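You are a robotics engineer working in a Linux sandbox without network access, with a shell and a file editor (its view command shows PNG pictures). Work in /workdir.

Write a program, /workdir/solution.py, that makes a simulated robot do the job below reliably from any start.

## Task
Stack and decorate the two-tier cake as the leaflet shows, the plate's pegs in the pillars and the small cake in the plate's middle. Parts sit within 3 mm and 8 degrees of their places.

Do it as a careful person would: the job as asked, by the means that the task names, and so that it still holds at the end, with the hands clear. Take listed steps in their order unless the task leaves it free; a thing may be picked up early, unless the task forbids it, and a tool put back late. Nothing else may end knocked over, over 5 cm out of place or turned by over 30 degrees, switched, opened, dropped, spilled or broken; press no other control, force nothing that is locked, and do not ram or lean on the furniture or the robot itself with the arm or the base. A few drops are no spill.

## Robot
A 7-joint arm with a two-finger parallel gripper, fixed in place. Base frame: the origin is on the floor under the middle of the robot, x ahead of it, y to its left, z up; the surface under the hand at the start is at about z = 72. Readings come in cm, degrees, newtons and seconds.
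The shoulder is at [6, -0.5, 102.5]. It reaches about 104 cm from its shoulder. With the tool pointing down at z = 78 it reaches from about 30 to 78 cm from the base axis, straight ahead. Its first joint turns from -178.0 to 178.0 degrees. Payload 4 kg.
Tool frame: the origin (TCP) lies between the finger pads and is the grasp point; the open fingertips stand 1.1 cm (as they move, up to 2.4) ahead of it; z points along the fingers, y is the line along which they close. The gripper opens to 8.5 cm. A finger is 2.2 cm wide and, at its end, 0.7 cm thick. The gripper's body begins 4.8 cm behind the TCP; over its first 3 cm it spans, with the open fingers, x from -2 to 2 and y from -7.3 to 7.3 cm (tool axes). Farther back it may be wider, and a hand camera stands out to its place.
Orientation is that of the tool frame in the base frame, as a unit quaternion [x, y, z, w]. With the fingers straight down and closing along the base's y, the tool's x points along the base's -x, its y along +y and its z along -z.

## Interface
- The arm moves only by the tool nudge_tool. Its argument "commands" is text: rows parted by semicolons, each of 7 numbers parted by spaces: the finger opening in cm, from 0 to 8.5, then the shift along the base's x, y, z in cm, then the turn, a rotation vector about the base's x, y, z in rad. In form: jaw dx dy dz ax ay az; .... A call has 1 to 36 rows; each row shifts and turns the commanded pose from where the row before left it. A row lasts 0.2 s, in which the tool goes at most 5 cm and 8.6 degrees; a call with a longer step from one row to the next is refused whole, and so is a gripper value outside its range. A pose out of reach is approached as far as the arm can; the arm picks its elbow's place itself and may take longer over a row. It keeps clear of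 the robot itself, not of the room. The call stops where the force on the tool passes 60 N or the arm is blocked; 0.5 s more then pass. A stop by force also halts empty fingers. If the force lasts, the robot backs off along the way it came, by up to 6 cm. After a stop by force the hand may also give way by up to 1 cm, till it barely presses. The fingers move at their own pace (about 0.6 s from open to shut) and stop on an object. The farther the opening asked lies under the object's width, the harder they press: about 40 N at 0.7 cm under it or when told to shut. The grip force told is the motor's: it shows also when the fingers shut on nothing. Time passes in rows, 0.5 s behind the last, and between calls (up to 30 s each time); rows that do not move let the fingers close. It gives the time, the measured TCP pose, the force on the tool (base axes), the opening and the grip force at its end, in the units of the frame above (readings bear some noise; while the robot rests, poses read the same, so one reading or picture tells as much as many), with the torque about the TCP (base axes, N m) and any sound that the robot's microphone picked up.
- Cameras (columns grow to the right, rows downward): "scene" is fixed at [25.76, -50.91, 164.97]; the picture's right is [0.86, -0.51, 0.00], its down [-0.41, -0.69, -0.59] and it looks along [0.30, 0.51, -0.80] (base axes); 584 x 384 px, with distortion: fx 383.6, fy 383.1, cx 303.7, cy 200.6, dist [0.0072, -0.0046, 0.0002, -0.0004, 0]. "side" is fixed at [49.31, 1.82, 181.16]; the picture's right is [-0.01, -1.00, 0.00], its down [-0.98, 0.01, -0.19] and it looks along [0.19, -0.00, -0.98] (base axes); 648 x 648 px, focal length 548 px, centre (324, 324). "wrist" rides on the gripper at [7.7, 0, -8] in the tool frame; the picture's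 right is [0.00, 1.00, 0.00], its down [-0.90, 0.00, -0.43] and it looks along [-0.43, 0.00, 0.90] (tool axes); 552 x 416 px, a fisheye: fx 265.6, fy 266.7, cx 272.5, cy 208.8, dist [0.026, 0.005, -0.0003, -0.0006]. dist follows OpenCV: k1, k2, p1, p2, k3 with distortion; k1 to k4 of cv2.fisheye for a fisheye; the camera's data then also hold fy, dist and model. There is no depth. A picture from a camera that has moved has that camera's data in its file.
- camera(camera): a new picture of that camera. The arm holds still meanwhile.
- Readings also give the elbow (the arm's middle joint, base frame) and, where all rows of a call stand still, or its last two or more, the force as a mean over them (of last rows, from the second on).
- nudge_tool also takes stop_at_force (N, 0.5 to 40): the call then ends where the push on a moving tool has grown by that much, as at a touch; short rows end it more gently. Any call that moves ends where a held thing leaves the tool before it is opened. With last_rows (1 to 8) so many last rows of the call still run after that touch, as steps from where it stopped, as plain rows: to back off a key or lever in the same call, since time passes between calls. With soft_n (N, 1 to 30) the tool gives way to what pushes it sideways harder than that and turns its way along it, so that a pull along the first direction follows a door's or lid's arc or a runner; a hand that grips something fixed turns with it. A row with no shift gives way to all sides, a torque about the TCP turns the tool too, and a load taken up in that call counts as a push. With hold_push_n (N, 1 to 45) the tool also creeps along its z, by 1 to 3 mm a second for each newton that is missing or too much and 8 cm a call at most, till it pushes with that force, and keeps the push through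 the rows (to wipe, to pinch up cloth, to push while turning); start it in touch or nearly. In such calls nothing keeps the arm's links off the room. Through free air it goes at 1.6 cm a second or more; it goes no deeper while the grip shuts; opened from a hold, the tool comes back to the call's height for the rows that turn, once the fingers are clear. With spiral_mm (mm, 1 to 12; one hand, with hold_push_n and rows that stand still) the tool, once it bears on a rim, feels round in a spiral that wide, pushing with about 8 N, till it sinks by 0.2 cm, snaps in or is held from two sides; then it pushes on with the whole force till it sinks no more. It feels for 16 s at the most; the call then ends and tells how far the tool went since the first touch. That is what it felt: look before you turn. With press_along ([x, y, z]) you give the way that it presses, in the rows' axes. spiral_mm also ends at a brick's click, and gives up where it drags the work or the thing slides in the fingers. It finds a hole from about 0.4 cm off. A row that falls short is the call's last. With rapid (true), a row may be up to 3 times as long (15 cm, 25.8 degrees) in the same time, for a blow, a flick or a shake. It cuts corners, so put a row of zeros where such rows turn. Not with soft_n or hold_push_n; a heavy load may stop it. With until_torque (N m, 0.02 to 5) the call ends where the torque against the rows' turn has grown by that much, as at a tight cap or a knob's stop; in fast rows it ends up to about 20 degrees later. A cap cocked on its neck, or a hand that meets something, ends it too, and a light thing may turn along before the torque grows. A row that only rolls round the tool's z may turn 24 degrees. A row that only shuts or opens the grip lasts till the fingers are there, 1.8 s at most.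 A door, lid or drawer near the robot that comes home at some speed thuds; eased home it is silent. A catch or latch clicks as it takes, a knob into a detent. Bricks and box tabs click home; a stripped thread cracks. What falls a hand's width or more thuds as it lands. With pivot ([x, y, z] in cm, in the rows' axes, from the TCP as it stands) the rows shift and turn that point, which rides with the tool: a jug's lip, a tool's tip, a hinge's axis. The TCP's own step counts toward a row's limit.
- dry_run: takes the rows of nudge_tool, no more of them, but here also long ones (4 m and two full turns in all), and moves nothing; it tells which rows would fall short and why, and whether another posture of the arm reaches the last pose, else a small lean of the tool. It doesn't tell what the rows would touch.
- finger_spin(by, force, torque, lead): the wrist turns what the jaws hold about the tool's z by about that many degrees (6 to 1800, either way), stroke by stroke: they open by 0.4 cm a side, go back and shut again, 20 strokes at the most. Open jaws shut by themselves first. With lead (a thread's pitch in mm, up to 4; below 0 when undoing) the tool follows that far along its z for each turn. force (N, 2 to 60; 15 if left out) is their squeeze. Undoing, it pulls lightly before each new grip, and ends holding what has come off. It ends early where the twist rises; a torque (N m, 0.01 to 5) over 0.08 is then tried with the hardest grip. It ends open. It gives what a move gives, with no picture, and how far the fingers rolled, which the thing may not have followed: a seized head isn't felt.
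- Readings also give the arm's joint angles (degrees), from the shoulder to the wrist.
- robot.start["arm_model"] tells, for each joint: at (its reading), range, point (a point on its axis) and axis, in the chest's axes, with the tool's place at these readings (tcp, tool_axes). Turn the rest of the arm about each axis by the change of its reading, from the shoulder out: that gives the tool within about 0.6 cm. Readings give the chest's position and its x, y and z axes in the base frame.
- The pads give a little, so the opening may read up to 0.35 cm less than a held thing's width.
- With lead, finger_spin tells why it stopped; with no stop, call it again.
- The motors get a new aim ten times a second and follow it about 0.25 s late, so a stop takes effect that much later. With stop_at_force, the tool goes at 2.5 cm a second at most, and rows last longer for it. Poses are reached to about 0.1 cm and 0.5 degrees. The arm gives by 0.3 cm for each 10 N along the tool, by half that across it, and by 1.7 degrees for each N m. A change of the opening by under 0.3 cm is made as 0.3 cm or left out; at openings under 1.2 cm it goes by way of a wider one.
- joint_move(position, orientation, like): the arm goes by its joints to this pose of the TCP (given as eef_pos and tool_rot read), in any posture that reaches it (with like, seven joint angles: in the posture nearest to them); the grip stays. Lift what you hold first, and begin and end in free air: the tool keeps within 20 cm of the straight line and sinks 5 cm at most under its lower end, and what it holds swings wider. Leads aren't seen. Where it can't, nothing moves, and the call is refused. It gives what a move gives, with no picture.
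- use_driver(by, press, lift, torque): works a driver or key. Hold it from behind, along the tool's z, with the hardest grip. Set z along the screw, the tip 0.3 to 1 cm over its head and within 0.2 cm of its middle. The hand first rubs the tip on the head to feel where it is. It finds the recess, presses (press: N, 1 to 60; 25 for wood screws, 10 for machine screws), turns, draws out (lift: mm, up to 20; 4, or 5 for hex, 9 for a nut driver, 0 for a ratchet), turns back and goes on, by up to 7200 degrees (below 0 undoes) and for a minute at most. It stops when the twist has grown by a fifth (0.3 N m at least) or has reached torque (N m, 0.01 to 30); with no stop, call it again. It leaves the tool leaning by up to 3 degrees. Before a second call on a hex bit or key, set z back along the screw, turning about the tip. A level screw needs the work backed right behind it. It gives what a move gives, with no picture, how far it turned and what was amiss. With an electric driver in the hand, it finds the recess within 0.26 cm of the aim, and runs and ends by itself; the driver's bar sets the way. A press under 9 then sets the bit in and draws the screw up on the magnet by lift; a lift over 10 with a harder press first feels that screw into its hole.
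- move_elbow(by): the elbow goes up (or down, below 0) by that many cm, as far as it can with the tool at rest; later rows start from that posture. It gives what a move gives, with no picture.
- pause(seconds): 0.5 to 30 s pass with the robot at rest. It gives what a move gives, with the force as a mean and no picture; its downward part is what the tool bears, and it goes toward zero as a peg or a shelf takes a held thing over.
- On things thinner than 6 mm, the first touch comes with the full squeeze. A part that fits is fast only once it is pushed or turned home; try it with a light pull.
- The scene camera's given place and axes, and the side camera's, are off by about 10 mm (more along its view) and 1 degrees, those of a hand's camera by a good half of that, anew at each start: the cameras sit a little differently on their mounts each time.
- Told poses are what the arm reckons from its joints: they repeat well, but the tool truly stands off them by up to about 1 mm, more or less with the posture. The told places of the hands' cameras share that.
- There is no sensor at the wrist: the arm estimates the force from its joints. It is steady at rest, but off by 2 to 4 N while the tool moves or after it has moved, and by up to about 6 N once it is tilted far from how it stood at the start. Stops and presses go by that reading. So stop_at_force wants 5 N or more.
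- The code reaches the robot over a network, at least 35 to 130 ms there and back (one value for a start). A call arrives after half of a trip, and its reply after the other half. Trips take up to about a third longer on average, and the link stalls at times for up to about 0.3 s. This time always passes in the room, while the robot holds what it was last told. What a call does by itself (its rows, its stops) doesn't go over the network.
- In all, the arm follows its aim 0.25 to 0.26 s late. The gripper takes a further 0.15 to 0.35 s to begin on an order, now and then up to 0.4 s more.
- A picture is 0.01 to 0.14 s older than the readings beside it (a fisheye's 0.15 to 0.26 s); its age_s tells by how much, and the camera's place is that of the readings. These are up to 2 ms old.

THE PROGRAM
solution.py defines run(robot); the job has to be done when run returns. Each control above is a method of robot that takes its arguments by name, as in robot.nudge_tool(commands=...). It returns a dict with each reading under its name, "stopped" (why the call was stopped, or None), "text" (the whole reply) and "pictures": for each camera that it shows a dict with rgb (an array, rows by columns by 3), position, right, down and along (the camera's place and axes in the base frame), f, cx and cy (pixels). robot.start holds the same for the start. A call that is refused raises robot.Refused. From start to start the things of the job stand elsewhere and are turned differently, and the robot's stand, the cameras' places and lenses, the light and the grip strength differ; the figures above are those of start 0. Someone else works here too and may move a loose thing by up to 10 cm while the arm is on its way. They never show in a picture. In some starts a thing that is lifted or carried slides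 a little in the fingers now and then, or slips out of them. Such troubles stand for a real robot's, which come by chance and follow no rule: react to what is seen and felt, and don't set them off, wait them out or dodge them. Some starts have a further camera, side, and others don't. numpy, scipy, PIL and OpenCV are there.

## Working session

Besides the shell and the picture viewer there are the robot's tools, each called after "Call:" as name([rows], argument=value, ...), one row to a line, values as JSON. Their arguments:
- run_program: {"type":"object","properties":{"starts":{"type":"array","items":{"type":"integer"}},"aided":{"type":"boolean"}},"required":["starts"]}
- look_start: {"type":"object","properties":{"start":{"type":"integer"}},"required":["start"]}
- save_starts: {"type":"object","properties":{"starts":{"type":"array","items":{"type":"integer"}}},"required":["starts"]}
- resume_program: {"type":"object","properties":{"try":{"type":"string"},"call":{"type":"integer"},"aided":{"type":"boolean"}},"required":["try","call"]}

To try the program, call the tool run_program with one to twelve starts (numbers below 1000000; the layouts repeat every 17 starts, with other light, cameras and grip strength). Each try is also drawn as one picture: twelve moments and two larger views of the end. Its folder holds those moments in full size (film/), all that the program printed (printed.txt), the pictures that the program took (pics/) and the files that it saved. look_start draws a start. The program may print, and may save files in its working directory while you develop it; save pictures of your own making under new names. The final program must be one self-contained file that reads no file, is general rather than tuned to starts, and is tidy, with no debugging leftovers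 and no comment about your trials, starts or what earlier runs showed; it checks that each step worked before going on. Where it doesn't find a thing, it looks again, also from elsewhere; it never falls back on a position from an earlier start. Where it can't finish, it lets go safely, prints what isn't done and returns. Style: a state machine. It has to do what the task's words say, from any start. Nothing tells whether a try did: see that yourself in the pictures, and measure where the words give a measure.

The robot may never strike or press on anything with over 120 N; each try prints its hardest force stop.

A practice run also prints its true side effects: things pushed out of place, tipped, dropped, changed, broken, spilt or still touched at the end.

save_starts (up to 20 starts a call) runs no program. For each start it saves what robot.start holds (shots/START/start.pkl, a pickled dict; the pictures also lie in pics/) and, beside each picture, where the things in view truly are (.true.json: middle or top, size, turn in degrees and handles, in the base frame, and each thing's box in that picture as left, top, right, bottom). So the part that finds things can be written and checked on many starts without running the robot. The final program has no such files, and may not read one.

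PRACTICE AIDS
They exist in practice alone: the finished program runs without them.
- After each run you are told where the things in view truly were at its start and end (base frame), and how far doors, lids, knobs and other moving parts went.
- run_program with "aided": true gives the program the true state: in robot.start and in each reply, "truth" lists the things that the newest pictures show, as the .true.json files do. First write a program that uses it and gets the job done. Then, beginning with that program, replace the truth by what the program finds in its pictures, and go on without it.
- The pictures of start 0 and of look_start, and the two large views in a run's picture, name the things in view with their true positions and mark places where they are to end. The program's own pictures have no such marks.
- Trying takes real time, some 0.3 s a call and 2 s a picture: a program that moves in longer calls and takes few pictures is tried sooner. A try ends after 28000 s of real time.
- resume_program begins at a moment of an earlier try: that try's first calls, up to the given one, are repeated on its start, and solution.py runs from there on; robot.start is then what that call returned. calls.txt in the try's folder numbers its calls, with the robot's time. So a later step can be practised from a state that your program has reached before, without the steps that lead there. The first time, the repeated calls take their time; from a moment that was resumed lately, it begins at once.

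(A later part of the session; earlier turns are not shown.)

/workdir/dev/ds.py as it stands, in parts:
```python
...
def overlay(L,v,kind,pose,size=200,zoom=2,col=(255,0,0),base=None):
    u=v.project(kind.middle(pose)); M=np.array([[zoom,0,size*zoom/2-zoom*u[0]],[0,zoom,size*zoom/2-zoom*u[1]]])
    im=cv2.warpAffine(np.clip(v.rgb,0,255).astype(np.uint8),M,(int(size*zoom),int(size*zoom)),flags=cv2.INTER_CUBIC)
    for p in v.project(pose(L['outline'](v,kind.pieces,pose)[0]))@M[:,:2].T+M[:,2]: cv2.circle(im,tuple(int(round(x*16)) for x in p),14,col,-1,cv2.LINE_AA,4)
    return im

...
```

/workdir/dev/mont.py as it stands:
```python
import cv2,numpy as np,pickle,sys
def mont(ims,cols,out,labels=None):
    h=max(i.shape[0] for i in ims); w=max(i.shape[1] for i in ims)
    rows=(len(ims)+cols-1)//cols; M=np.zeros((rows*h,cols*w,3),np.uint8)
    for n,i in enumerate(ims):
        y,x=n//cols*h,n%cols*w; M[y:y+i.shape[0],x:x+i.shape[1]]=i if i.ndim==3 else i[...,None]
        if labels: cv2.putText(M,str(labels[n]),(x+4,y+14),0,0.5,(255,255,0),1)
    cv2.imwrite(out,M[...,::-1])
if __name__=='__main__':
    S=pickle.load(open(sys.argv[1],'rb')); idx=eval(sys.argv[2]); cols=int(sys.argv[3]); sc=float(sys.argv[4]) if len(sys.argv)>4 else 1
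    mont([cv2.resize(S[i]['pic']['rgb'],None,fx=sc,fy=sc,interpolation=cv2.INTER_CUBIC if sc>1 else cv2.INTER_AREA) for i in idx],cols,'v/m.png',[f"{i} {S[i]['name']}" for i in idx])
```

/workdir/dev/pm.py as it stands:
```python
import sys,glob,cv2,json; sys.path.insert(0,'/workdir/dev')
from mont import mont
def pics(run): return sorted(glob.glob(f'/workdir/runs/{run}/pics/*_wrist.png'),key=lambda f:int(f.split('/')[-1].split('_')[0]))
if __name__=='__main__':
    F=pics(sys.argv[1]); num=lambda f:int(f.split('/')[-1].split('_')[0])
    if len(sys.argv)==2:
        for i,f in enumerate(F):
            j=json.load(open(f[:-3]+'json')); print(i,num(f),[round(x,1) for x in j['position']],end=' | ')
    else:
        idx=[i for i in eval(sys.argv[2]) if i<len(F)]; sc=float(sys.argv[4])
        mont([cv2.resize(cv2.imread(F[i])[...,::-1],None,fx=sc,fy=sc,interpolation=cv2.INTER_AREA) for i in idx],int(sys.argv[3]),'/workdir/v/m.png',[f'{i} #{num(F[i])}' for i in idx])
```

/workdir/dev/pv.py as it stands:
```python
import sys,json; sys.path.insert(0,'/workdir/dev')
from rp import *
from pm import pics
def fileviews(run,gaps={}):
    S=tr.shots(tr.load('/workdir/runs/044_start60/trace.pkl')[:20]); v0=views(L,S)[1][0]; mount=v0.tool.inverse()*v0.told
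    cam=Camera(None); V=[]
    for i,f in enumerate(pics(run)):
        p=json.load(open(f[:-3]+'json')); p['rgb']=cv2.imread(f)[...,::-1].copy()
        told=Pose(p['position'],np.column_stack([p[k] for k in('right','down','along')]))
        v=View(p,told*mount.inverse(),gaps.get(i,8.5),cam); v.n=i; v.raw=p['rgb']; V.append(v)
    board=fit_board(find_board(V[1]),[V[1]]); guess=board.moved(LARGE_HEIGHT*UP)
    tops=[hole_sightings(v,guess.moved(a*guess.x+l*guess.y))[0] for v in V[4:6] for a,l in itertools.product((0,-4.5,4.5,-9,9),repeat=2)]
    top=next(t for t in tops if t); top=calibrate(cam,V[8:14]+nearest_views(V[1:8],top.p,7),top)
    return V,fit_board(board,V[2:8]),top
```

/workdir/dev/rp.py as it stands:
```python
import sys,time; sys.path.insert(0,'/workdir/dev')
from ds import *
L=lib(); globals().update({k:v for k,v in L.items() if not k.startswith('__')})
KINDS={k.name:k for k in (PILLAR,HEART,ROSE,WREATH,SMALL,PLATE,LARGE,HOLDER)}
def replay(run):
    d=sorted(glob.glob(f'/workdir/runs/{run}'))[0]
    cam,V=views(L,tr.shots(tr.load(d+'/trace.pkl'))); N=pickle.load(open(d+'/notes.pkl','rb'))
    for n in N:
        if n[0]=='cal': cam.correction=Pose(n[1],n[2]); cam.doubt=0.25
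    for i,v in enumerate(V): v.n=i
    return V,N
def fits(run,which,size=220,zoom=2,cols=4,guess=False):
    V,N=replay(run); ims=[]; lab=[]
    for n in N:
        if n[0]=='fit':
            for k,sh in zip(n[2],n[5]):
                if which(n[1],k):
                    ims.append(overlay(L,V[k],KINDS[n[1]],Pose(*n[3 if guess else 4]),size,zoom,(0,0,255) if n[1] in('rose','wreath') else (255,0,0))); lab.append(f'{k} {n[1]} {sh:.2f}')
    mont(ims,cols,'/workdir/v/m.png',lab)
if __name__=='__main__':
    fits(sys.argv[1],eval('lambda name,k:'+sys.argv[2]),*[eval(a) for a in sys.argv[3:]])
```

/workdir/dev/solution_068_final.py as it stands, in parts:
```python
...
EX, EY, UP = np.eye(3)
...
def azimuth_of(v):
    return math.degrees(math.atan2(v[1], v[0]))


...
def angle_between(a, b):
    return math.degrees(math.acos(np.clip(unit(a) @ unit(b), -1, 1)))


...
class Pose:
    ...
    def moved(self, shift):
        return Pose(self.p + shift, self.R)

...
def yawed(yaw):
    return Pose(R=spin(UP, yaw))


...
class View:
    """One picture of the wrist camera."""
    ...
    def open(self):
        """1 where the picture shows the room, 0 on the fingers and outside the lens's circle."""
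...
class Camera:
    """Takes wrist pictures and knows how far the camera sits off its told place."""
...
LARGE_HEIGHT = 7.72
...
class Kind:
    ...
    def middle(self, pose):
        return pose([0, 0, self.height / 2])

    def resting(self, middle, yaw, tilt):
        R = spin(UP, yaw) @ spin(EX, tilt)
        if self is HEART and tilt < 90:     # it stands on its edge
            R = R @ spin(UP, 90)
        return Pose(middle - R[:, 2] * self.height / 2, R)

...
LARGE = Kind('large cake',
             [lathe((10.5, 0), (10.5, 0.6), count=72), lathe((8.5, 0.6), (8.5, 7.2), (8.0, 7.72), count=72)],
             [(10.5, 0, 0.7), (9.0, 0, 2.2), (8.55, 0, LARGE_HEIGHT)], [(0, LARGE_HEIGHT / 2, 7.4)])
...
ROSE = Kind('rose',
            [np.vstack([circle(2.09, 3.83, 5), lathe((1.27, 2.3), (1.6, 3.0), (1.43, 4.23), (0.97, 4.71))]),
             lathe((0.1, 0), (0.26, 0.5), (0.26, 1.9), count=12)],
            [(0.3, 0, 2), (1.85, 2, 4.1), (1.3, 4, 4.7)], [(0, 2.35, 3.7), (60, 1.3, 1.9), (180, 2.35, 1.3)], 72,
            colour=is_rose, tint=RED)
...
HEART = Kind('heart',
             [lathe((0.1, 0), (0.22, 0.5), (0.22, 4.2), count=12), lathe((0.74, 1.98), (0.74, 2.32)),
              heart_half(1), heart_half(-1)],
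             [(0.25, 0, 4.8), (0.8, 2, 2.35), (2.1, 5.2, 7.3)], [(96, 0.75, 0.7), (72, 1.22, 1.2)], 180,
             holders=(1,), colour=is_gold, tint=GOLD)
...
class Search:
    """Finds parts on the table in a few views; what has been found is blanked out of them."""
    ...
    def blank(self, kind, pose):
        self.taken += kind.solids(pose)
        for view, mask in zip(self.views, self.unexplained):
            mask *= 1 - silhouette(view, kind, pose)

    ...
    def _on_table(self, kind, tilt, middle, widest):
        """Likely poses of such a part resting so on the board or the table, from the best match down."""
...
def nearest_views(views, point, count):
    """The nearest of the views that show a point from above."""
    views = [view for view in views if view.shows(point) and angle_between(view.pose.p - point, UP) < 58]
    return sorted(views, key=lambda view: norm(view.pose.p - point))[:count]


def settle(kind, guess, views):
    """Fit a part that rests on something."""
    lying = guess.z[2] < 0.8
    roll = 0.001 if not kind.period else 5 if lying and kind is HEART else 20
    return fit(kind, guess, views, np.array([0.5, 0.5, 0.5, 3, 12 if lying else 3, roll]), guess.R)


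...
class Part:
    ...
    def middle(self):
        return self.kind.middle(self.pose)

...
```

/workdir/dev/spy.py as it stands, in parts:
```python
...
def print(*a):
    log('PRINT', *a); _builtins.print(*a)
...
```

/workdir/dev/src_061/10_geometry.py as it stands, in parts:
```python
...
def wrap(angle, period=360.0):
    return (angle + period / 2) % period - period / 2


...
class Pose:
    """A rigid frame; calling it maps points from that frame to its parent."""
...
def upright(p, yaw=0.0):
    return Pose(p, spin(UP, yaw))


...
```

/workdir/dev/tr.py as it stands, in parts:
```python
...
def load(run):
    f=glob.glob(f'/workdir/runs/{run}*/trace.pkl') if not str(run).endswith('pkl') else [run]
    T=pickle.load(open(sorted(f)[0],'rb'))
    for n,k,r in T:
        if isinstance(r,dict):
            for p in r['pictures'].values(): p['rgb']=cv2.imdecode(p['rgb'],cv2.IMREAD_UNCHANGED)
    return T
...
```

```bash
cd /workdir && python3 dev/pm.py 069_start160 "[121,122,123,124,125,126,127,128,129,130,131,132]" 4 0.9; python3 dev/pm.py 069_start157 | cut -c1-2500
```

```text
0 0 [44.9, 13.5, 116.4] | 1 5 [52.8, -4.1, 122.0] | 2 10 [68.8, 27.2, 103.0] | 3 15 [53.9, 26.9, 103.0] | 4 19 [54.3, 1.9, 103.0] | 5 24 [69.3, 2.2, 103.0] | 6 29 [69.8, -22.8, 103.0] | 7 34 [54.9, -23.1, 103.0] | 8 39 [66.0, 2.5, 100.8] | 9 44 [65.7, 3.8, 96.7] | 10 49 [64.0, -3.6, 97.7] | 11 56 [59.1, 2.2, 97.7] | 12 65 [63.4, 8.3, 97.7] | 13 70 [65.7, 1.1, 96.6] | 14 78 [54.0, -15.7, 90.9] | 15 83 [44.5, -16.8, 88.7] | 16 91 [70.5, 32.0, 103.1] | 17 96 [55.5, 31.8, 102.9] | 18 100 [55.9, 6.7, 103.0] | 19 105 [70.8, 7.0, 103.1] | 20 109 [71.4, -17.9, 103.1] | 21 114 [56.4, -18.2, 102.9] | 22 119 [64.6, -18.7, 91.4] | 23 124 [60.7, -27.5, 89.0] | 24 132 [55.7, -8.0, 88.8] | 25 152 [65.5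, 21.9, 103.0] | 26 156 [50.7, 21.7, 103.0] | 27 161 [51.1, -3.4, 103.0] | 28 165 [66.1, -3.1, 103.0] | 29 169 [66.5, -28.0, 103.1] | 30 174 [51.6, -28.4, 103.0] | 31 179 [68.0, 26.9, 103.0] | 32 183 [53.0, 26.6, 103.0] | 33 187 [53.5, 1.7, 103.0] | 34 192 [68.5, 1.9, 103.1] | 35 196 [69.0, -23.0, 103.0] | 36 200 [54.1, -23.4, 103.0] | 37 205 [68.8, 2.1, 96.6] | 38 209 [64.9, -6.6, 94.3] | 39 215 [70.5, 31.9, 103.0] | 40 219 [55.5, 31.8, 103.0] | 41 223 [55.9, 6.7, 103.0] | 42 228 [70.9, 7.0, 103.0] | 43 232 [71.4, -18.0, 103.0] | 44 236 [56.4, -18.3, 103.0] | 45 241 [52.2, -0.5, 89.5] | 46 245 [53.3, -9.9, 87.2] | 47 253 [65.6, 22.0, 103.0] | 48 257 [50.6, 21.7, 103.0] | 49 261 [51.0, -3.2, 103.0] | 50 265 [66.0, -3.0, 103.1] | 51 270 [66.5, -28.1, 103.0] | 52 274 [51.6, -28.4, 103.0] | 53 278 [68.0, 26.9, 103.1] | 54 283 [53.1, 26.6, 103.0] | 55 287 [53.5, 1.6, 103.0] | 56 291 [68.5, 1.9, 103.1] | 57 295 [68.9, -23.1, 103.0] | 58 300 [54.0, -23.3, 103.0] | 59 304 [68.7, 2.2, 96.6] | 60 308 [64.8, -6.6, 94.3] | 61 314 [70.4, 31.9, 103.0] | 62 318 [55.5, 31.7, 103.0] | 63 322 [56.0, 6.7, 103.0] | 64 326 [70.9, 7.0, 103.1] | 65 331 [71.5, -17.9, 103.1] | 66 335 [56.4, -18.2, 103.1] | 67 339 [52.2, -0.4, 89.7] | 68 344 [53.3, -9.9, 87.5] | 69 351 [65.6, 21.9, 103.0] | 70 355 [50.5, 21.7, 103.1] | 71 359 [51.0, -3.4, 103.0] | 72 363 [66.0, -3.0, 103.0] | 73 368 [66.6, -28.0, 103.0] | 74 372 [51.6, -28.3, 103.0] | 75 376 [68.0, 26.8, 103.0] | 76 380 [53.0, 26.7, 103.0] | 77 385 [53.5, 1.7, 103.1] | 78 389 [68.4, 1.8, 103.1] | 79 393 [68.9, -23.0, 103.1] | 80 397 [54.1, -23.4, 103.0] | 81 401 [68.7, 2.1, 96.5] | 82 406 [64.9, -6.6, 94.3] | 83 411 [70.5, 32.0, 103.0] | 84 415 [55.5, 31.7, 103.0] | 85 419 [55.9, 6.7, 103.0] | 86 423 [70.9, 7.0, 103.0] | 87 427 [71.4, -17.9, 103.1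]
```

View /workdir/v/m.png

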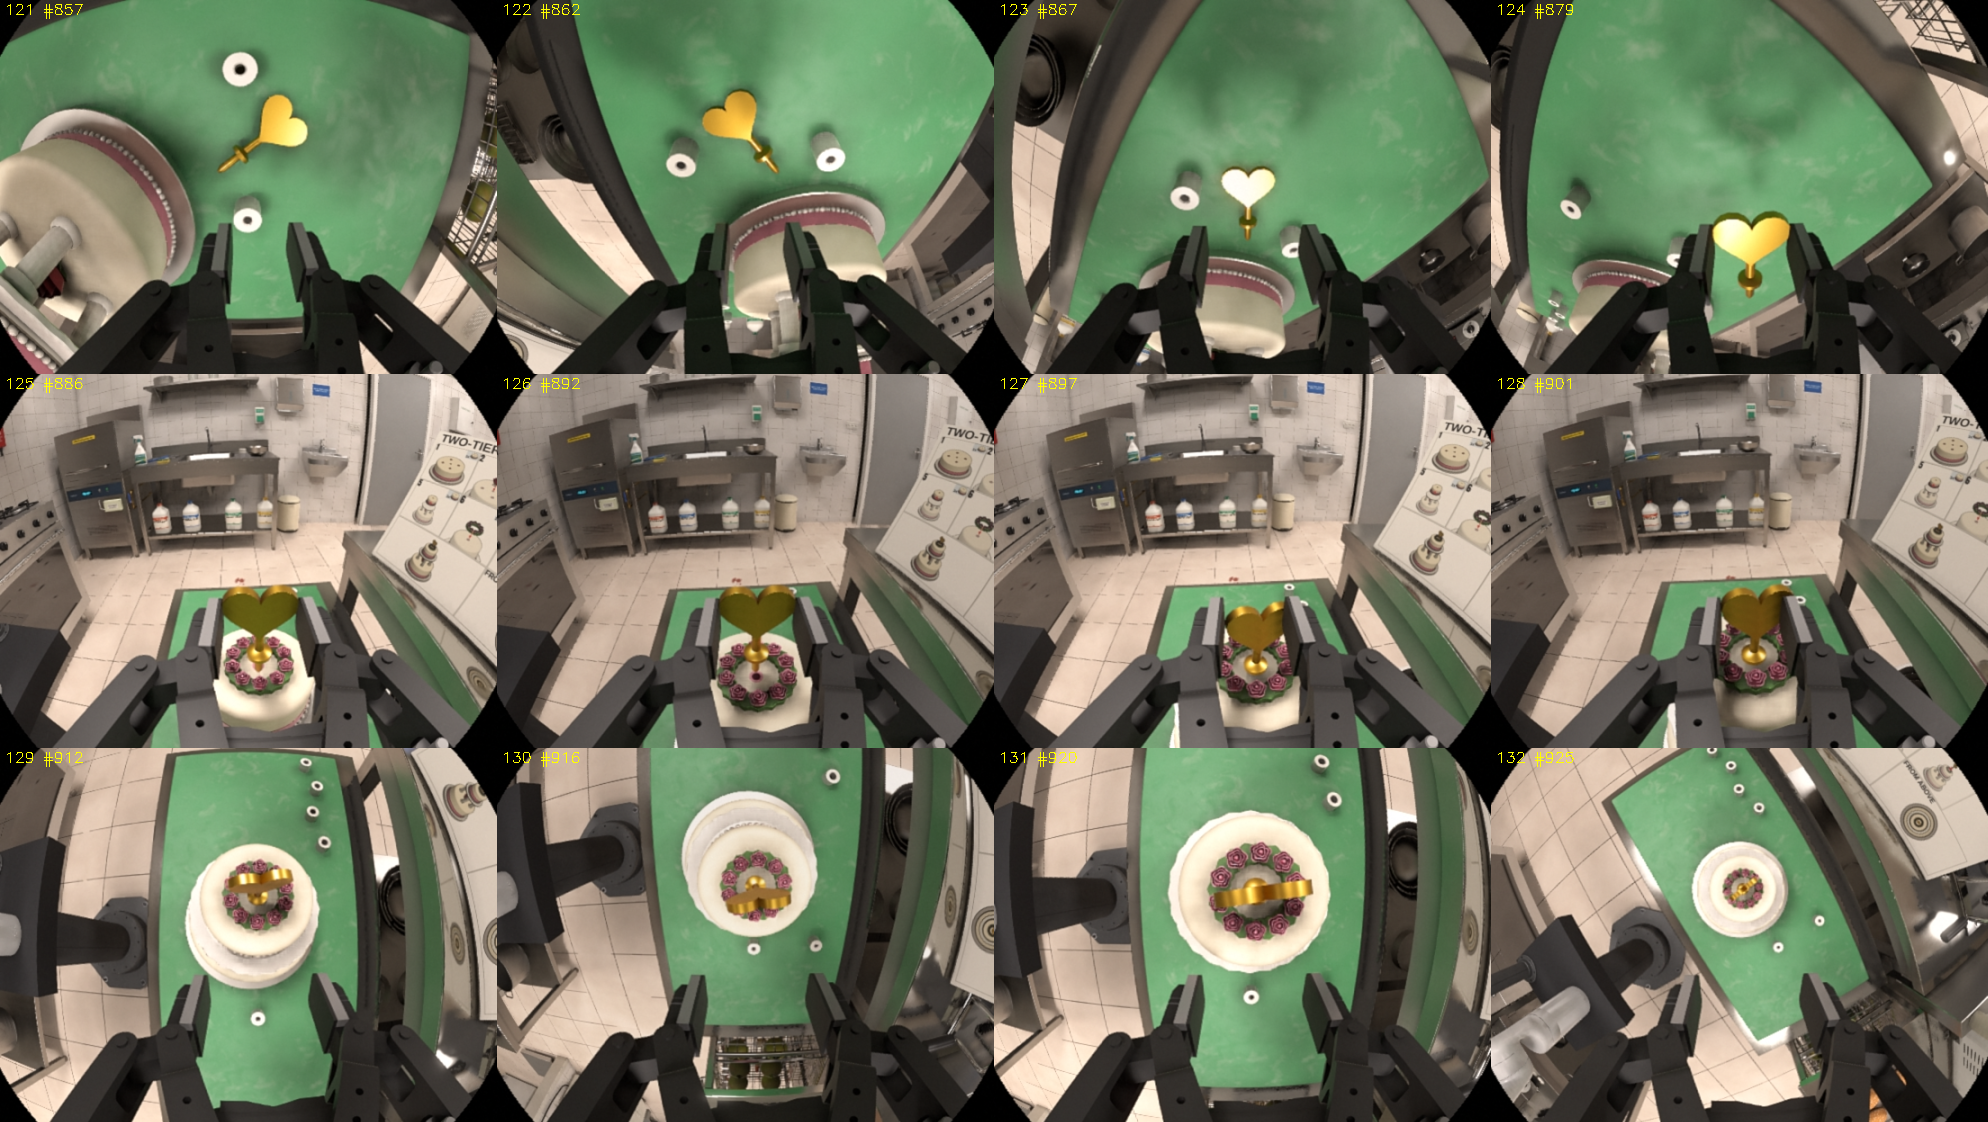

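```bash
cd /workdir && python3 dev/pm.py 069_start157 "[24,27,33,41,45,46]" 3 1.2
```

```text
(no output)
```

View /workdir/v/m.png

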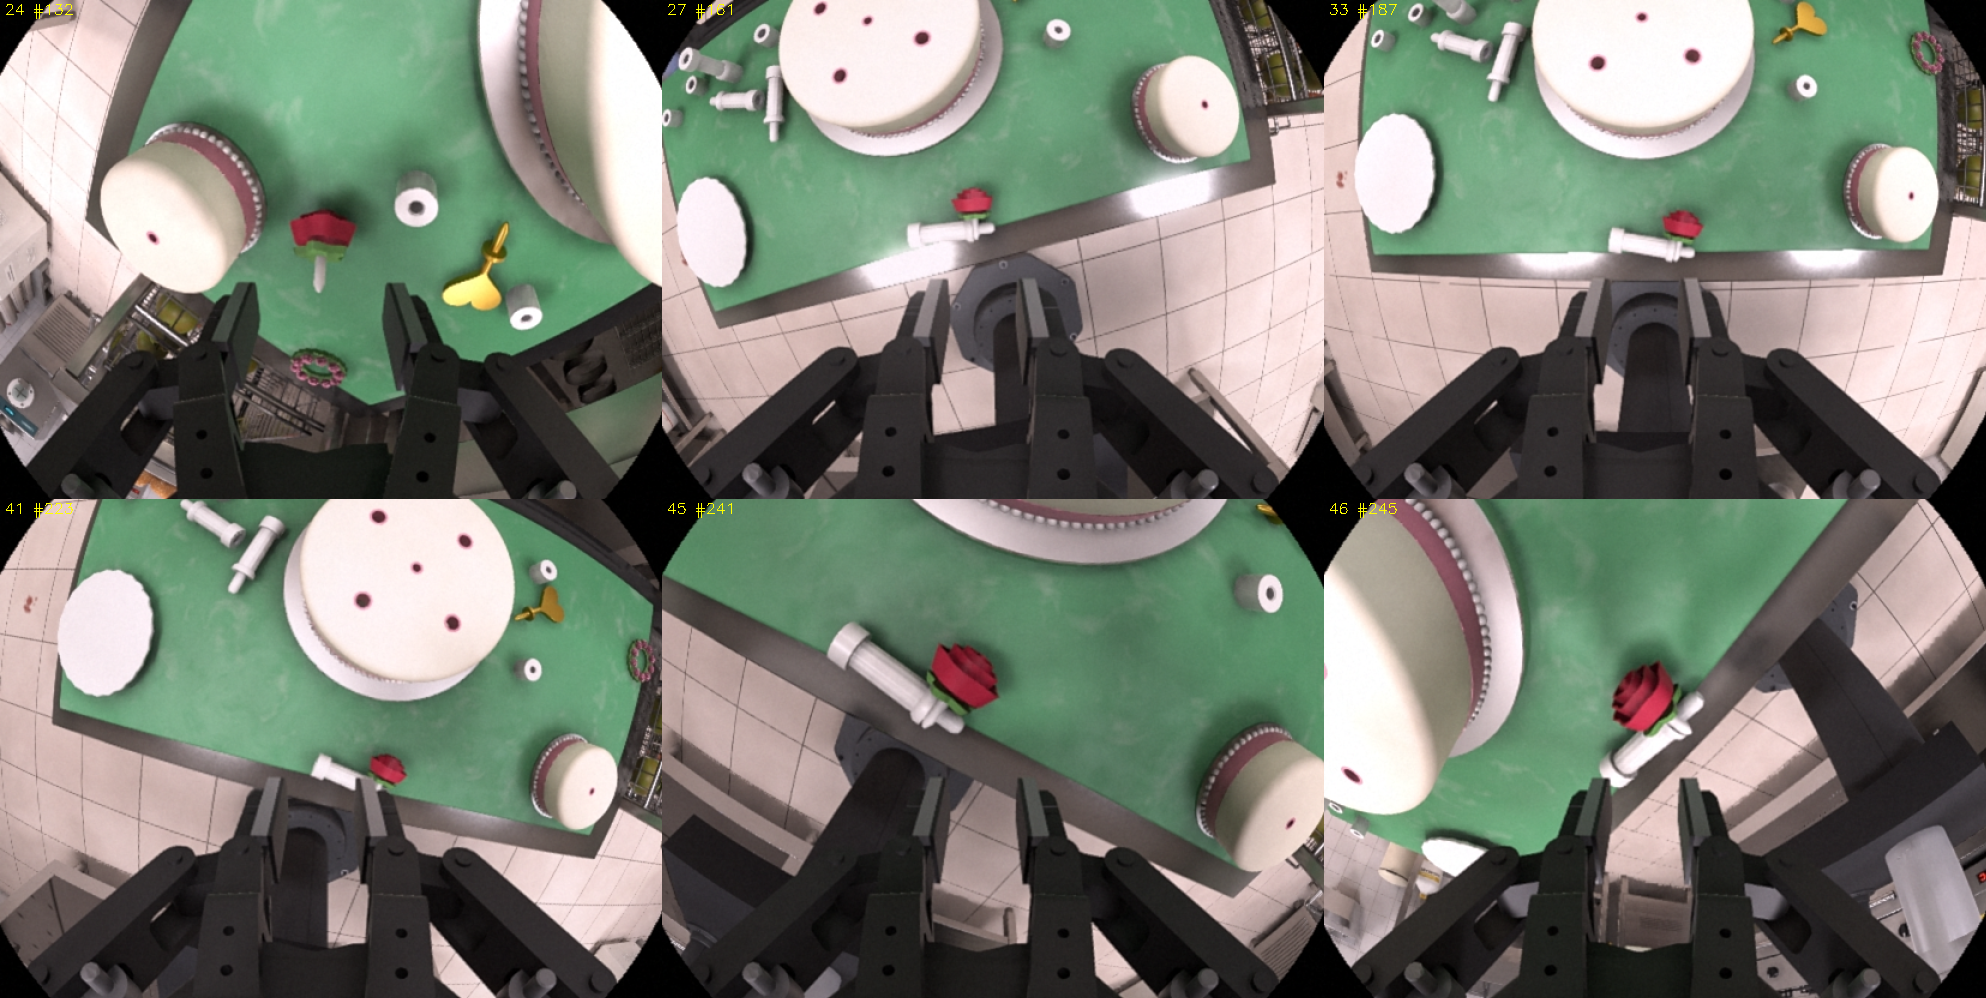

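```bash
cd /workdir && cat > dev/t_rose157.py <<'EOF'
import sys; sys.path.insert(0,'/workdir/dev')
from pv import *
V,board,top=fileviews('069_start157',{i:2.8 for i in range(25,200)})
pickle.dump(None,open('/dev/null','wb'))
def desc(p): return f'mid {ROSE.middle(p).round(1)} tilt {angle_between(p.z,UP):.0f} az {azimuth_of(p.z):.0f}'
for a in (25,31,39):
    s=Search(V[a:a+6],board); s.blank(LARGE,top.moved(-LARGE_HEIGHT*UP))
    print('survey',a)
    R=[]
    for rest in ROSE.rests:
        for g in s._on_table(ROSE,*rest):
            vs=nearest_views(s.views,ROSE.middle(g),3)
            p,sh=settle(ROSE,g,vs); R.append(((sh.max()+sh.mean())/2,desc(g),desc(p),sh.round(2)))
    for r in sorted(R,key=lambda r:-r[0])[:4]: print('  ',r)
    print(len(R))
vs=V[45:47]; R=[]; t=time.time()
for tilt in (30,50,70,90):
  for yaw in range(0,360,45):
    for roll in (0,24,48):
        g=ROSE.resting(np.array([47.5,-1.3,74.6]),yaw,tilt)*yawed(roll)
        p,sh=settle(ROSE,g,vs); R.append((sh.mean(),desc(g),desc(p),sh.round(2),p))
print(time.time()-t,len(R))
R.sort(key=lambda r:-r[0])
for r in R[:8]: print(r[:4])
mont([overlay(L,v,ROSE,R[0][4],160,3,(0,0,255)) for v in vs],2,'/workdir/v/m.png',['',''])
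for a in (25,31,39):
    vs=nearest_views(V[a:a+6],ROSE.middle(R[0][4]),3); p,sh=settle(ROSE,R[0][4],vs); print(a,desc(p),sh.round(2),[v.n for v in vs])
EOF
python3 dev/t_rose157.py
```

```text
survey 25
   (np.float64(0.47513151602104253), 'mid [47.5 -2.  74.3] tilt 60 az 31', 'mid [47.4 -1.7 74.4] tilt 60 az 23', array([0.44, 0.5 , 0.41]))
   (np.float64(0.46894816652881166), 'mid [47.4 -1.2 74.3] tilt 60 az -19', 'mid [47.3 -1.2 74.5] tilt 60 az -15', array([0.46, 0.42, 0.48]))
   (np.float64(0.4671474358974359), 'mid [47.7 -0.9 74.3] tilt 60 az -39', 'mid [47.5 -0.8 74.7] tilt 60 az -31', array([0.49, 0.44, 0.42]))
   (np.float64(0.4474064974064974), 'mid [48.3 -1.4 75.4] tilt 180 az -89', 'mid [48.3 -1.4 76. ] tilt 170 az 177', array([0.38, 0.48, 0.37]))
16
survey 31
   (np.float64(0.5593189964157705), 'mid [47.7 -0.8 74.3] tilt 60 az -39', 'mid [47.4 -1.  74.2] tilt 60 az -23', array([0.5 , 0.53, 0.58]))
   (np.float64(0.4677902334152334), 'mid [48.3 -1.4 75.4] tilt 180 az -35', 'mid [48.1 -1.5 76.1] tilt 177 az 105', array([0.49, 0.45, 0.41]))
   (np.float64(0.46625980819529206), 'mid [48.3 -1.4 75.4] tilt 180 az -89', 'mid [48.4 -1.4 76. ] tilt 167 az 177', array([0.49, 0.45, 0.4 ]))
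   (np.float64(0.4527380030959752), 'mid [47.5 -1.1 74.3] tilt 60 az -19', 'mid [47.3 -1.2 74.5] tilt 60 az -17', array([0.47, 0.47, 0.35]))
16
survey 39
   (np.float64(0.6394924247009219), 'mid [48.7 -2.1 74.3] tilt 60 az 121', 'mid [48.8 -2.2 74.1] tilt 60 az 132', array([0.52, 0.24, 0.77]))
   (np.float64(0.6264568764568764), 'mid [47.2 -1.4 74.3] tilt 60 az 1', 'mid [47.3 -1.3 74.2] tilt 63 az -14', array([0.67, 0.52, 0.58]))
   (np.float64(0.6247086247086246), 'mid [48.  -1.2 75.4] tilt 180 az -35', 'mid [48.1 -1.3 75.8] tilt 170 az -123', array([0.69, 0.36, 0.62]))
   (np.float64(0.6237535612535612), 'mid [49.  -1.8 74.3] tilt 60 az 151', 'mid [49.1 -1.9 74. ] tilt 59 az 154', array([0.38, 0.44, 0.73]))
16
0.9921472072601318 96
(np.float64(0.4859501229364243), 'mid [47.5 -1.3 74.6] tilt 90 az -0', 'mid [47.3 -1.3 74.9] tilt 92 az -9', array([0.41, 0.56]))
(np.float64(0.48489121676067687), 'mid [47.5 -1.3 74.6] tilt 70 az -0', 'mid [47.3 -1.1 74.5] tilt 73 az -19', array([0.41, 0.56]))
(np.float64(0.4658370323398859), 'mid [47.5 -1.3 74.6] tilt 90 az -0', 'mid [47.3 -1.2 74.7] tilt 102 az -6', array([0.31, 0.62]))
(np.float64(0.44753086419753085), 'mid [47.5 -1.3 74.6] tilt 90 az -0', 'mid [47.3 -1.2 74.8] tilt 96 az -10', array([0.4, 0.5]))
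(np.float64(0.4285714285714286), 'mid [47.5 -1.3 74.6] tilt 50 az -0', 'mid [47.3 -1.2 74.5] tilt 63 az -11', array([0.46, 0.4 ]))
(np.float64(0.4181436567164179), 'mid [47.5 -1.3 74.6] tilt 50 az -0', 'mid [47.3 -1.2 74.3] tilt 59 az -10', array([0.49, 0.34]))
(np.float64(0.41623188405797107), 'mid [47.5 -1.3 74.6] tilt 70 az -0', 'mid [47.3 -1.1 74.6] tilt 80 az -11', array([0.43, 0.41]))
(np.float64(0.386034255599473), 'mid [47.5 -1.3 74.6] tilt 50 az -45', 'mid [47.5 -1.1 74.1] tilt 48 az -27', array([0.35, 0.42]))
25 mid [47.3 -1.3 74.9] tilt 93 az -9 [0.39 0.51 0.53] [27, 26, 30]
31 mid [47.3 -1.3 75. ] tilt 92 az -9 [0.51 0.51 0.47] [33, 36, 32]
39 mid [47.3 -1.3 74.8] tilt 91 az -9 [0.83 0.53 0.59] [41, 44, 42]
```

```bash
cd /workdir && ls runs/069_start160 && ls -d runs/0[56]* | tr '\n' ' ' && cat dev/toptest.py | head -50; nproc
```

```text
calls.txt
film
film.png
pics
printed.txt
solution.py
runs/050_start101 runs/051_start101 runs/052_start102 runs/053_start101 runs/053_start102 runs/053_start104 runs/053_start108 runs/054_start102 runs/055_start102 runs/056_start110 runs/056_start111 runs/056_start112 runs/056_start113 runs/056_start114 runs/057_start115 runs/057_start116 runs/057_start117 runs/057_start118 runs/057_start119 runs/058_start120 runs/058_start121 runs/058_start122 runs/058_start123 runs/058_start124 runs/058_start125 runs/058_start126 runs/059_start124 runs/060_start127 runs/060_start128 runs/060_start129 runs/060_start130 runs/061_start131 runs/061_start132 runs/061_start133 runs/061_start134 runs/061_start135 runs/061_start136 runs/063_start133 runs/064_start133 runs/065_start137 runs/065_start138 runs/065_start139 runs/065_start140 runs/065_start141 runs/065_start142 runs/065_start143 runs/066_start141 runs/067_start144 runs/067_start145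 runs/067_start146 runs/067_start147 runs/067_start148 runs/067_start149 runs/067_start150 runs/068_start145 runs/068_start151 runs/068_start152 runs/068_start153 runs/069_start154 runs/069_start155 runs/069_start156 runs/069_start157 runs/069_start158 runs/069_start159 runs/069_start160 import sys,textwrap; sys.path.insert(0,'/workdir/dev')
from pv import *
RUNS={'063_start133':((52.3,-7.5),(52.3,-7.5),(52.4,-7.4)),'064_start133':((52.2,-7.6),(52.3,-7.5),(52.3,-7.5)),
'065_start137':((51.6,-5.0),(51.6,-5.0),(51.8,-4.9)),'065_start138':((45.5,1.4),(45.6,1.5),(45.5,1.5)),'065_start139':((52.7,-7.3),(52.8,-7.4),(52.8,-7.5)),
'065_start140':((65.1,2.4),(65.2,2.3),(65.3,2.3)),'065_start141':((59.5,-5.9),(59.4,-6.0),(59.7,-6.4)),'065_start142':((46.7,-14.2),(46.6,-14.3),(46.5,-14.2)),'065_start143':((60.1,1.5),(60.1,1.4),(60.0,1.3))}
def tops(run):
    f=f'/workdir/dev/top_{run}.pkl'
    if not os.path.exists(f):
        V,board,top=fileviews(run); c=np.array([*RUNS[run][1],92.4]); F=pics(run); out=[]
        for v in V[40:]:
            d=v.told.p-c; s=v.tool.R@np.array([-math.sin(math.radians(14)),0,math.cos(math.radians(14))])
            if norm(d[:2])<3.6 and 13<d[2]<24 and s[2]<-0.999:
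                p=json.load(open(F[v.n][:-3]+'json')); p['rgb']=v.raw; out.append((v.n,p,v.tool.p,v.tool.R))
        cam=V[0].camera; pickle.dump((out,cam.correction.p,cam.correction.R,top.p[2],azimuth_of(top.x)),open(f,'wb'))
    out,p,R,z,yaw=pickle.load(open(f,'rb')); cam=Camera(None); cam.correction=Pose(p,R); cam.doubt=.25; V=[]
    for n,pic,tp,tR in out: v=View(pic,Pose(tp,tR),3,cam); v.n=n; V.append(v)
    return V,z,yaw
def setup(run,v,z,yaw,err=np.zeros(3),err2=np.zeros(3)):
    sc=Scene(); sc.large=Part(LARGE,upright((*RUNS[run][0],z-LARGE_HEIGHT),yaw),True); sc.parts=[sc.large]
    for k in (ROSE,PILLAR,PILLAR,PILLAR,PILLAR,PLATE,SMALL): sc.parts.append(Part(k,sc.seats(k)[0],True))
    cake=sc.parts[-1]; sc.move_top_tier(level(v.told.p-cake.pose.p))
    if not hasattr(v,'w'):
        v.w=best_fit(fit(WREATH,Pose(cake.top+s)*yawed(y),[v],Eyes.SLIDING+[0,0,0,0,0,10]) for y in (0,12,-12) for s in (0*EX,*circle(.4,0,4)))
        v.h=v.sample(v.shading(is_gold),cake.top+circle(.5,.3,20)).mean()>.7 and v.sample(v.rgb,cake.top+circle(.5,.3,20))[:,2].mean()<110
    if v.w[1][0]>.5:
        sc.parts.append(Part(WREATH,Pose(cake.top,v.w[0].R),True))
        if v.h: sc.parts.append(Part(HEART,sc.seats(HEART)[0],True))
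    sc.move_tower(err); sc.move_top_tier(err2)
    e=Eyes(None,sc); e.look_at=lambda *a,**k:v; return sc,e
ns=dict(L); exec(textwrap.dedent(open('/workdir/dev/old_top.txt').read()),L,ns); old=ns['measure_top_tier']
SH=[0]; _f=L['fit']
def f(kind,*a,**k):
    r=_f(kind,*a,**k)
    if kind is not WREATH: SH[0]=r[1][0]
    return r
L['fit']=f
if __name__=='__main__':
  for run in RUNS:
    V,z,yaw=tops(run); print(run,'true plate',RUNS[run][1],'miss',np.subtract(*RUNS[run][1:]).round(1))
    for v in V:
        s=f'  {v.n:3d} z {v.pose.p[2]:.1f}'
        for m in (old,Eyes.measure_top_tier):
            sc,e=setup(run,v,z,yaw)
            try: r=m(e); s+=' | plate %.2f %.2f miss %5.2f %5.2f sh %.2f'%(*sc.placed(PLATE)[0].pose.p[:2],*r[:2],SH[0])
            except Setback as x: s+=f' | {x}'
        print(s,len(sc.parts)-8)
2
```

View /workdir/v/m.png

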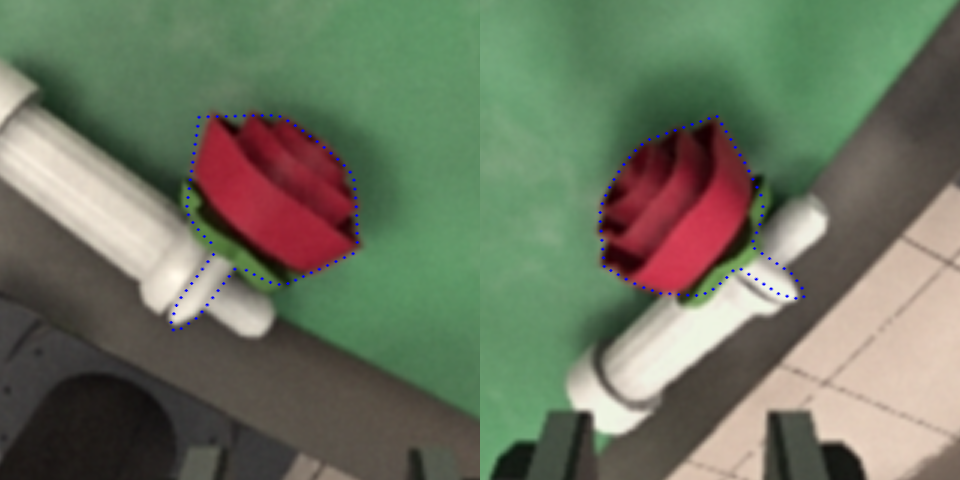

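```bash
cd /workdir && cat > dev/t_hyaw.py <<'EOF'
import sys; sys.path.insert(0,'/workdir/dev')
from pv import *
T={'068_start145':(57.9,-2.3,0),'068_start151':(57.7,2.6,180),'068_start152':(51.1,-10.5,-2),'068_start153':(72.6,-3.2,86),'069_start154':(51.8,-5.1,-2),'069_start155':(45.5,1.4,0),'069_start156':(52.8,-7.5,0),'069_start158':(59.6,-5.8,175),'069_start159':(46.7,-14.3,1),'069_start160':(60.3,1.6,-171)}
def last(run):
    f=f'/workdir/dev/last_{run}.pkl'
    if not os.path.exists(f):
        V,board,top=fileviews(run); F=pics(run); out=[]
        for v in V[-12:]:
            p=json.load(open(F[v.n][:-3]+'json')); p['rgb']=v.raw; out.append((v.n,p,v.tool.p,v.tool.R))
        cam=V[0].camera; pickle.dump((out,cam.correction.p,cam.correction.R,top.p[2],azimuth_of(top.x)),open(f,'wb'))
    out,p,R,z,yaw=pickle.load(open(f,'rb')); cam=Camera(None); cam.correction=Pose(p,R); cam.doubt=.25; V=[]
    for n,pic,tp,tR in out: v=View(pic,Pose(tp,tR),5.4,cam); v.n=n; V.append(v)
    return V,z,yaw
if __name__=='__main__':
  for run,(x,y,t) in T.items():
    V,z,yaw=last(run); c=np.array([x,y,94.1])
    k=next(i for i,v in enumerate(V) if i>2 and v.tool.z[2]<-0.6 and V[i-1].tool.z[2]>-0.6)
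    s=f'{run} cake {yaw:.1f} true {wrap(t-yaw,90):.1f} views {V[k].n-V[-1].n}'
    for roll in (0,10,-10,25):
        seat=upright((x,y,z+9.75),yaw+90*round((t-yaw)/90)+roll)
        p,sh=settle(HEART,seat,V[k:k+2]); s+=f' | {wrap(azimuth_of(p.x)-yaw,90):5.1f} tilt {angle_between(p.z,UP):.1f} {sh.round(2)}'
    print(s)
EOF
python3 dev/t_hyaw.py; grep -n "def wrap" -A4 src/10_geometry.py
```

```text
068_start145 cake -0.0 true 0.0 views -3 |  -0.2 tilt 1.1 [0.58 0.48] |  -0.2 tilt 0.9 [0.58 0.48] |  -0.2 tilt 1.1 [0.58 0.48] |  16.4 tilt 3.2 [0.29 0.32]
068_start151 cake -0.0 true 0.0 views -8 |   0.3 tilt 0.7 [0.09 0.06] |   0.5 tilt 0.9 [0.12 0.06] |  -7.3 tilt 0.2 [0.06 0.06] |  36.6 tilt 1.2 [0.04 0.17]
068_start152 cake -0.9 true -1.1 views -8 |  -8.5 tilt 3.3 [0.1  0.45] |   6.7 tilt 0.9 [0.15 0.32] | -10.9 tilt 3.7 [0.16 0.39] |  21.7 tilt 3.1 [0.11 0.29]
068_start153 cake -3.8 true -0.2 views -3 |  -0.6 tilt 0.2 [0.8  0.75] |  -0.7 tilt 0.3 [0.8  0.77] |  -0.7 tilt 0.2 [0.82 0.76] |   4.2 tilt 2.8 [0.39 0.62]
069_start154 cake -1.7 true -0.3 views -3 |  -0.2 tilt 1.6 [0.66 0.6 ] |   0.5 tilt 2.0 [0.68 0.66] |  -0.3 tilt 1.6 [0.66 0.59] |   8.1 tilt 2.6 [0.44 0.42]
069_start155 cake 1.0 true -1.0 views -3 |   1.1 tilt 1.8 [0.64 0.55] |   1.2 tilt 1.8 [0.66 0.59] |   1.2 tilt 1.8 [0.64 0.58] |  10.1 tilt 3.9 [0.38 0.41]
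069_start156 cake 0.0 true -0.0 views -3 |   1.1 tilt 1.5 [0.66 0.55] |   1.1 tilt 1.5 [0.66 0.54] |   1.0 tilt 1.4 [0.66 0.54] |   6.2 tilt 1.0 [0.35 0.51]
069_start158 cake -5.4 true 0.4 views -8 |  -2.4 tilt 2.2 [0.15 0.4 ] |  -2.3 tilt 1.2 [0.16 0.38] |  -4.0 tilt 3.5 [0.15 0.38] |  29.2 tilt 3.2 [0.14 0.18]
069_start159 cake 0.3 true 0.7 views -3 |   0.8 tilt 1.5 [0.61 0.67] |   0.8 tilt 1.5 [0.61 0.67] |   0.7 tilt 1.5 [0.61 0.67] |  13.7 tilt 2.4 [0.42 0.39]
069_start160 cake -0.7 true 9.7 views -3 |   8.4 tilt 1.0 [0.59 0.75] |   8.5 tilt 1.0 [0.57 0.75] |   8.2 tilt 0.6 [0.52 0.75] |   8.5 tilt 1.3 [0.56 0.8 ]
50:def wrap(angle, period=360.0):
51-    return (angle + period / 2) % period - period / 2
52-
53-
54-def angle_between(a, b):
```

```bash
cd /workdir && sed -n '/def set_jaw/,/def line/p' src/20_arm.py; grep -n "def pinch" -A22 src/20_arm.py; grep -n "def withdraw" -A16 src/20_arm.py; grep -n "def travel_to_best" -A16 src/20_arm.py; grep -n "def rate" -A14 src/20_arm.py; grep -n "def creep" -A28 src/20_arm.py;  grep -n "def lower" -A8 src/20_arm.py; grep -n "def heading\|def axes\|def fingertip" -A5 src/*.py
```

```text
    def set_jaw(self, opening):
        self.rows([(min(max(opening, 0.0), JAW_OPEN), np.zeros(3), np.zeros(3))])

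    def pinch(self, width, press):
        """Shut the fingers on a rigid part, press cm under its width; True if they have met it."""
        for deeper in (0, 0.3):
            self.set_jaw(width - press - deeper)
            self.rest()
            if self.squeeze > 4:
                break
        return self.squeeze > 4 and width - 0.6 < self.gap < width + 0.7

    def grips(self):
        return self.squeeze > 4 and self.gap > 0.25

    def rest(self):
        """Stand still until the arm has settled."""
        self._read(self.robot.pause(seconds=0.5))

    def _stride(self, goal, speed, **options):
        shift, turn = goal.p - self.aim.p, self.aim.turn_to(goal)
        count = max(1, math.ceil(max(norm(shift) / (0.2 * speed), np.degrees(norm(turn)) / min(8, 0.8 * speed))))
        self.rows([(self.jaw, shift / count, turn / count)] * min(count, 36), **options)
        return count <= 36

    def line(self, goal, speed=20.0):
171:    def pinch(self, width, press):
172-        """Shut the fingers on a rigid part, press cm under its width; True if they have met it."""
173-        for deeper in (0, 0.3):
174-            self.set_jaw(width - press - deeper)
175-            self.rest()
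176-            if self.squeeze > 4:
177-                break
178-        return self.squeeze > 4 and width - 0.6 < self.gap < width + 0.7
179-
180-    def grips(self):
181-        return self.squeeze > 4 and self.gap > 0.25
182-
183-    def rest(self):
184-        """Stand still until the arm has settled."""
185-        self._read(self.robot.pause(seconds=0.5))
186-
187-    def _stride(self, goal, speed, **options):
188-        shift, turn = goal.p - self.aim.p, self.aim.turn_to(goal)
189-        count = max(1, math.ceil(max(norm(shift) / (0.2 * speed), np.degrees(norm(turn)) / min(8, 0.8 * speed))))
190-        self.rows([(self.jaw, shift / count, turn / count)] * min(count, 36), **options)
191-        return count <= 36
192-
193-    def line(self, goal, speed=20.0):
204:    def withdraw(self):
205-        """Go back to free air from the work at hand."""
206-        way_out, self.way_out = self.way_out, None
207-        if way_out:
208-            self.line(way_out, 4)
209-
210-    def feel(self, goal, speed, force):
211-        """Move slowly to a pose; True if something was touched on the way."""
212-        for _ in range(6):
213-            if self._stride(goal, speed, stop_at_force=force) or self.stopped:
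214-                break
215-        return bool(self.stopped)
216-
217-    def creep(self, goals, point, speed, force):
218-        """Feel through some poses, steering a point (tool frame) by its readings; gives how far short it ends."""
219-        for goal in goals:
220-            if self.feel(self.aim.moved(goal(point) - self.pose(point)), speed, force):
256:    def travel_to_best(self, tracks, costs, solids):
257-        """Go to the beginning of the cheapest track that can be got to; gives its index."""
258-        for narrow in (False, False, True):
259-            for index in cheapest(costs, 6):
260-                track = self._lead_in(tracks[index], solids) if narrow else tracks[index]
261-                way = self._way(track, solids)
262-                if way:
263-                    self.way_out = None
264-                    poses = [self.kinematics.pose(q) for q in way[1:-1]] + track[:1]
265-                    if all(self._swing(*step) for step in zip(way, way[1:], poses)):
266-                        self.line(track[0])
267-                        if narrow:
268-                            self.line(tracks[index][0], 8)
269-                        self.way_out = tracks[index][0]
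270-                        return index
271-            self._climb(solids)
272-        raise Setback('there is no clear way to a pose')
246:    def rate(self, tracks, solids, balls, least, ample, onward=False):
247-        """The cost of each track: its strain, plus more the less room the balls on the tool have."""
248-        poses = [pose for track in tracks for pose in track]
249-        clear = hand_clearance(solids, poses, balls).reshape(len(tracks), -1).min(1)
250-        costs = np.where(clear > least, 2 * np.maximum((ample - clear) / (ample - least), 0) ** 2, np.inf)
251-        free = np.flatnonzero(np.isfinite(costs))
252-        if len(free):
253-            costs[free] += self.strain([tracks[index] for index in free], solids, onward)[0]
254-        return costs
255-
256-    def travel_to_best(self, tracks, costs, solids):
257-        """Go to the beginning of the cheapest track that can be got to; gives its index."""
258-        for narrow in (False, False, True):
259-            for index in cheapest(costs, 6):
260-                track = self._lead_in(tracks[index], solids) if narrow else tracks[index]
217:    def creep(self, goals, point, speed, force):
218-        """Feel through some poses, steering a point (tool frame) by its readings; gives how far short it ends."""
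219-        for goal in goals:
220-            if self.feel(self.aim.moved(goal(point) - self.pose(point)), speed, force):
221-                break
222-        return norm(goals[-1](point) - self.pose(point))
223-
224-    def lower(self, goal, point, heights, speed=0.35, force=6.0):
225-        """Creep down through some heights over a pose."""
226-        return self.creep([goal.moved(height * UP) for height in heights], point, speed, force)
227-
228-    def strain(self, tracks, solids, onward=False):
229-        """For each track (poses to pass on straight moves) the strain of the easiest posture, and how it begins.
230-
231-        With onward, the tracks begin where the arm stands, in the posture that it has.
232-        """
233-        q, strain = self.kinematics.postures([pose for track in tracks for pose in track])
234-        able = np.isfinite(strain)
235-        if able.any():
236-            clear = clearance(solids, *self.kinematics.body(q[able], np.zeros((0, 4))))
237-            strain[able] += np.where(clear > 0.5, np.maximum(1 - clear / 5, 0), np.inf)
238-        q = q.reshape(len(tracks), -1, *q.shape[1:])
239-        strain = strain.reshape(q.shape[:3]).max(1)
240-        strain[np.abs(np.diff(q, axis=1)).max((1, 3), initial=0) > 1.2] = np.inf
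241-        change = norm(q[:, 0] - self.q)
242-        strain += np.where(change < 2.2, 0, np.inf) if onward else 0.03 * change
243-        best, index = strain.argmin(1), np.arange(len(tracks))
244-        return strain[index, best], q[index, 0, best]
245-
224:    def lower(self, goal, point, heights, speed=0.35, force=6.0):
225-        """Creep down through some heights over a pose."""
226-        return self.creep([goal.moved(height * UP) for height in heights], point, speed, force)
227-
228-    def strain(self, tracks, solids, onward=False):
229-        """For each track (poses to pass on straight moves) the strain of the easiest posture, and how it begins.
230-
231-        With onward, the tracks begin where the arm stands, in the posture that it has.
232-        """
src/10_geometry.py:40:def heading(azimuth, dip=0.0):
src/10_geometry.py-41-    """The direction at an azimuth, dipping below the horizontal (degrees)."""
src/10_geometry.py-42-    a, d = math.radians(azimuth), math.radians(dip)
src/10_geometry.py-43-    return np.array([math.cos(a) * math.cos(d), math.sin(a) * math.cos(d), -math.sin(d)])
src/10_geometry.py-44-
src/10_geometry.py-45-
--
src/10_geometry.py:62:def axes(z, x):
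src/10_geometry.py-63-    """The rotation with this z axis whose x axis comes nearest to x."""
src/10_geometry.py-64-    z = unit(z)
src/10_geometry.py-65-    x = unit(x - z * np.dot(x, z))
src/10_geometry.py-66-    return np.column_stack([x, np.cross(z, x), z])
src/10_geometry.py-67-
--
src/20_arm.py:11:def fingertip(gap):
src/20_arm.py-12-    """How far the fingertips stand ahead of the TCP at an opening."""
src/20_arm.py-13-    return math.sqrt(5.75 ** 2 - (gap / 2 - 0.57) ** 2) - 3.3
src/20_arm.py-14-
src/20_arm.py-15-
src/20_arm.py-16-def finger_balls(gap):
```

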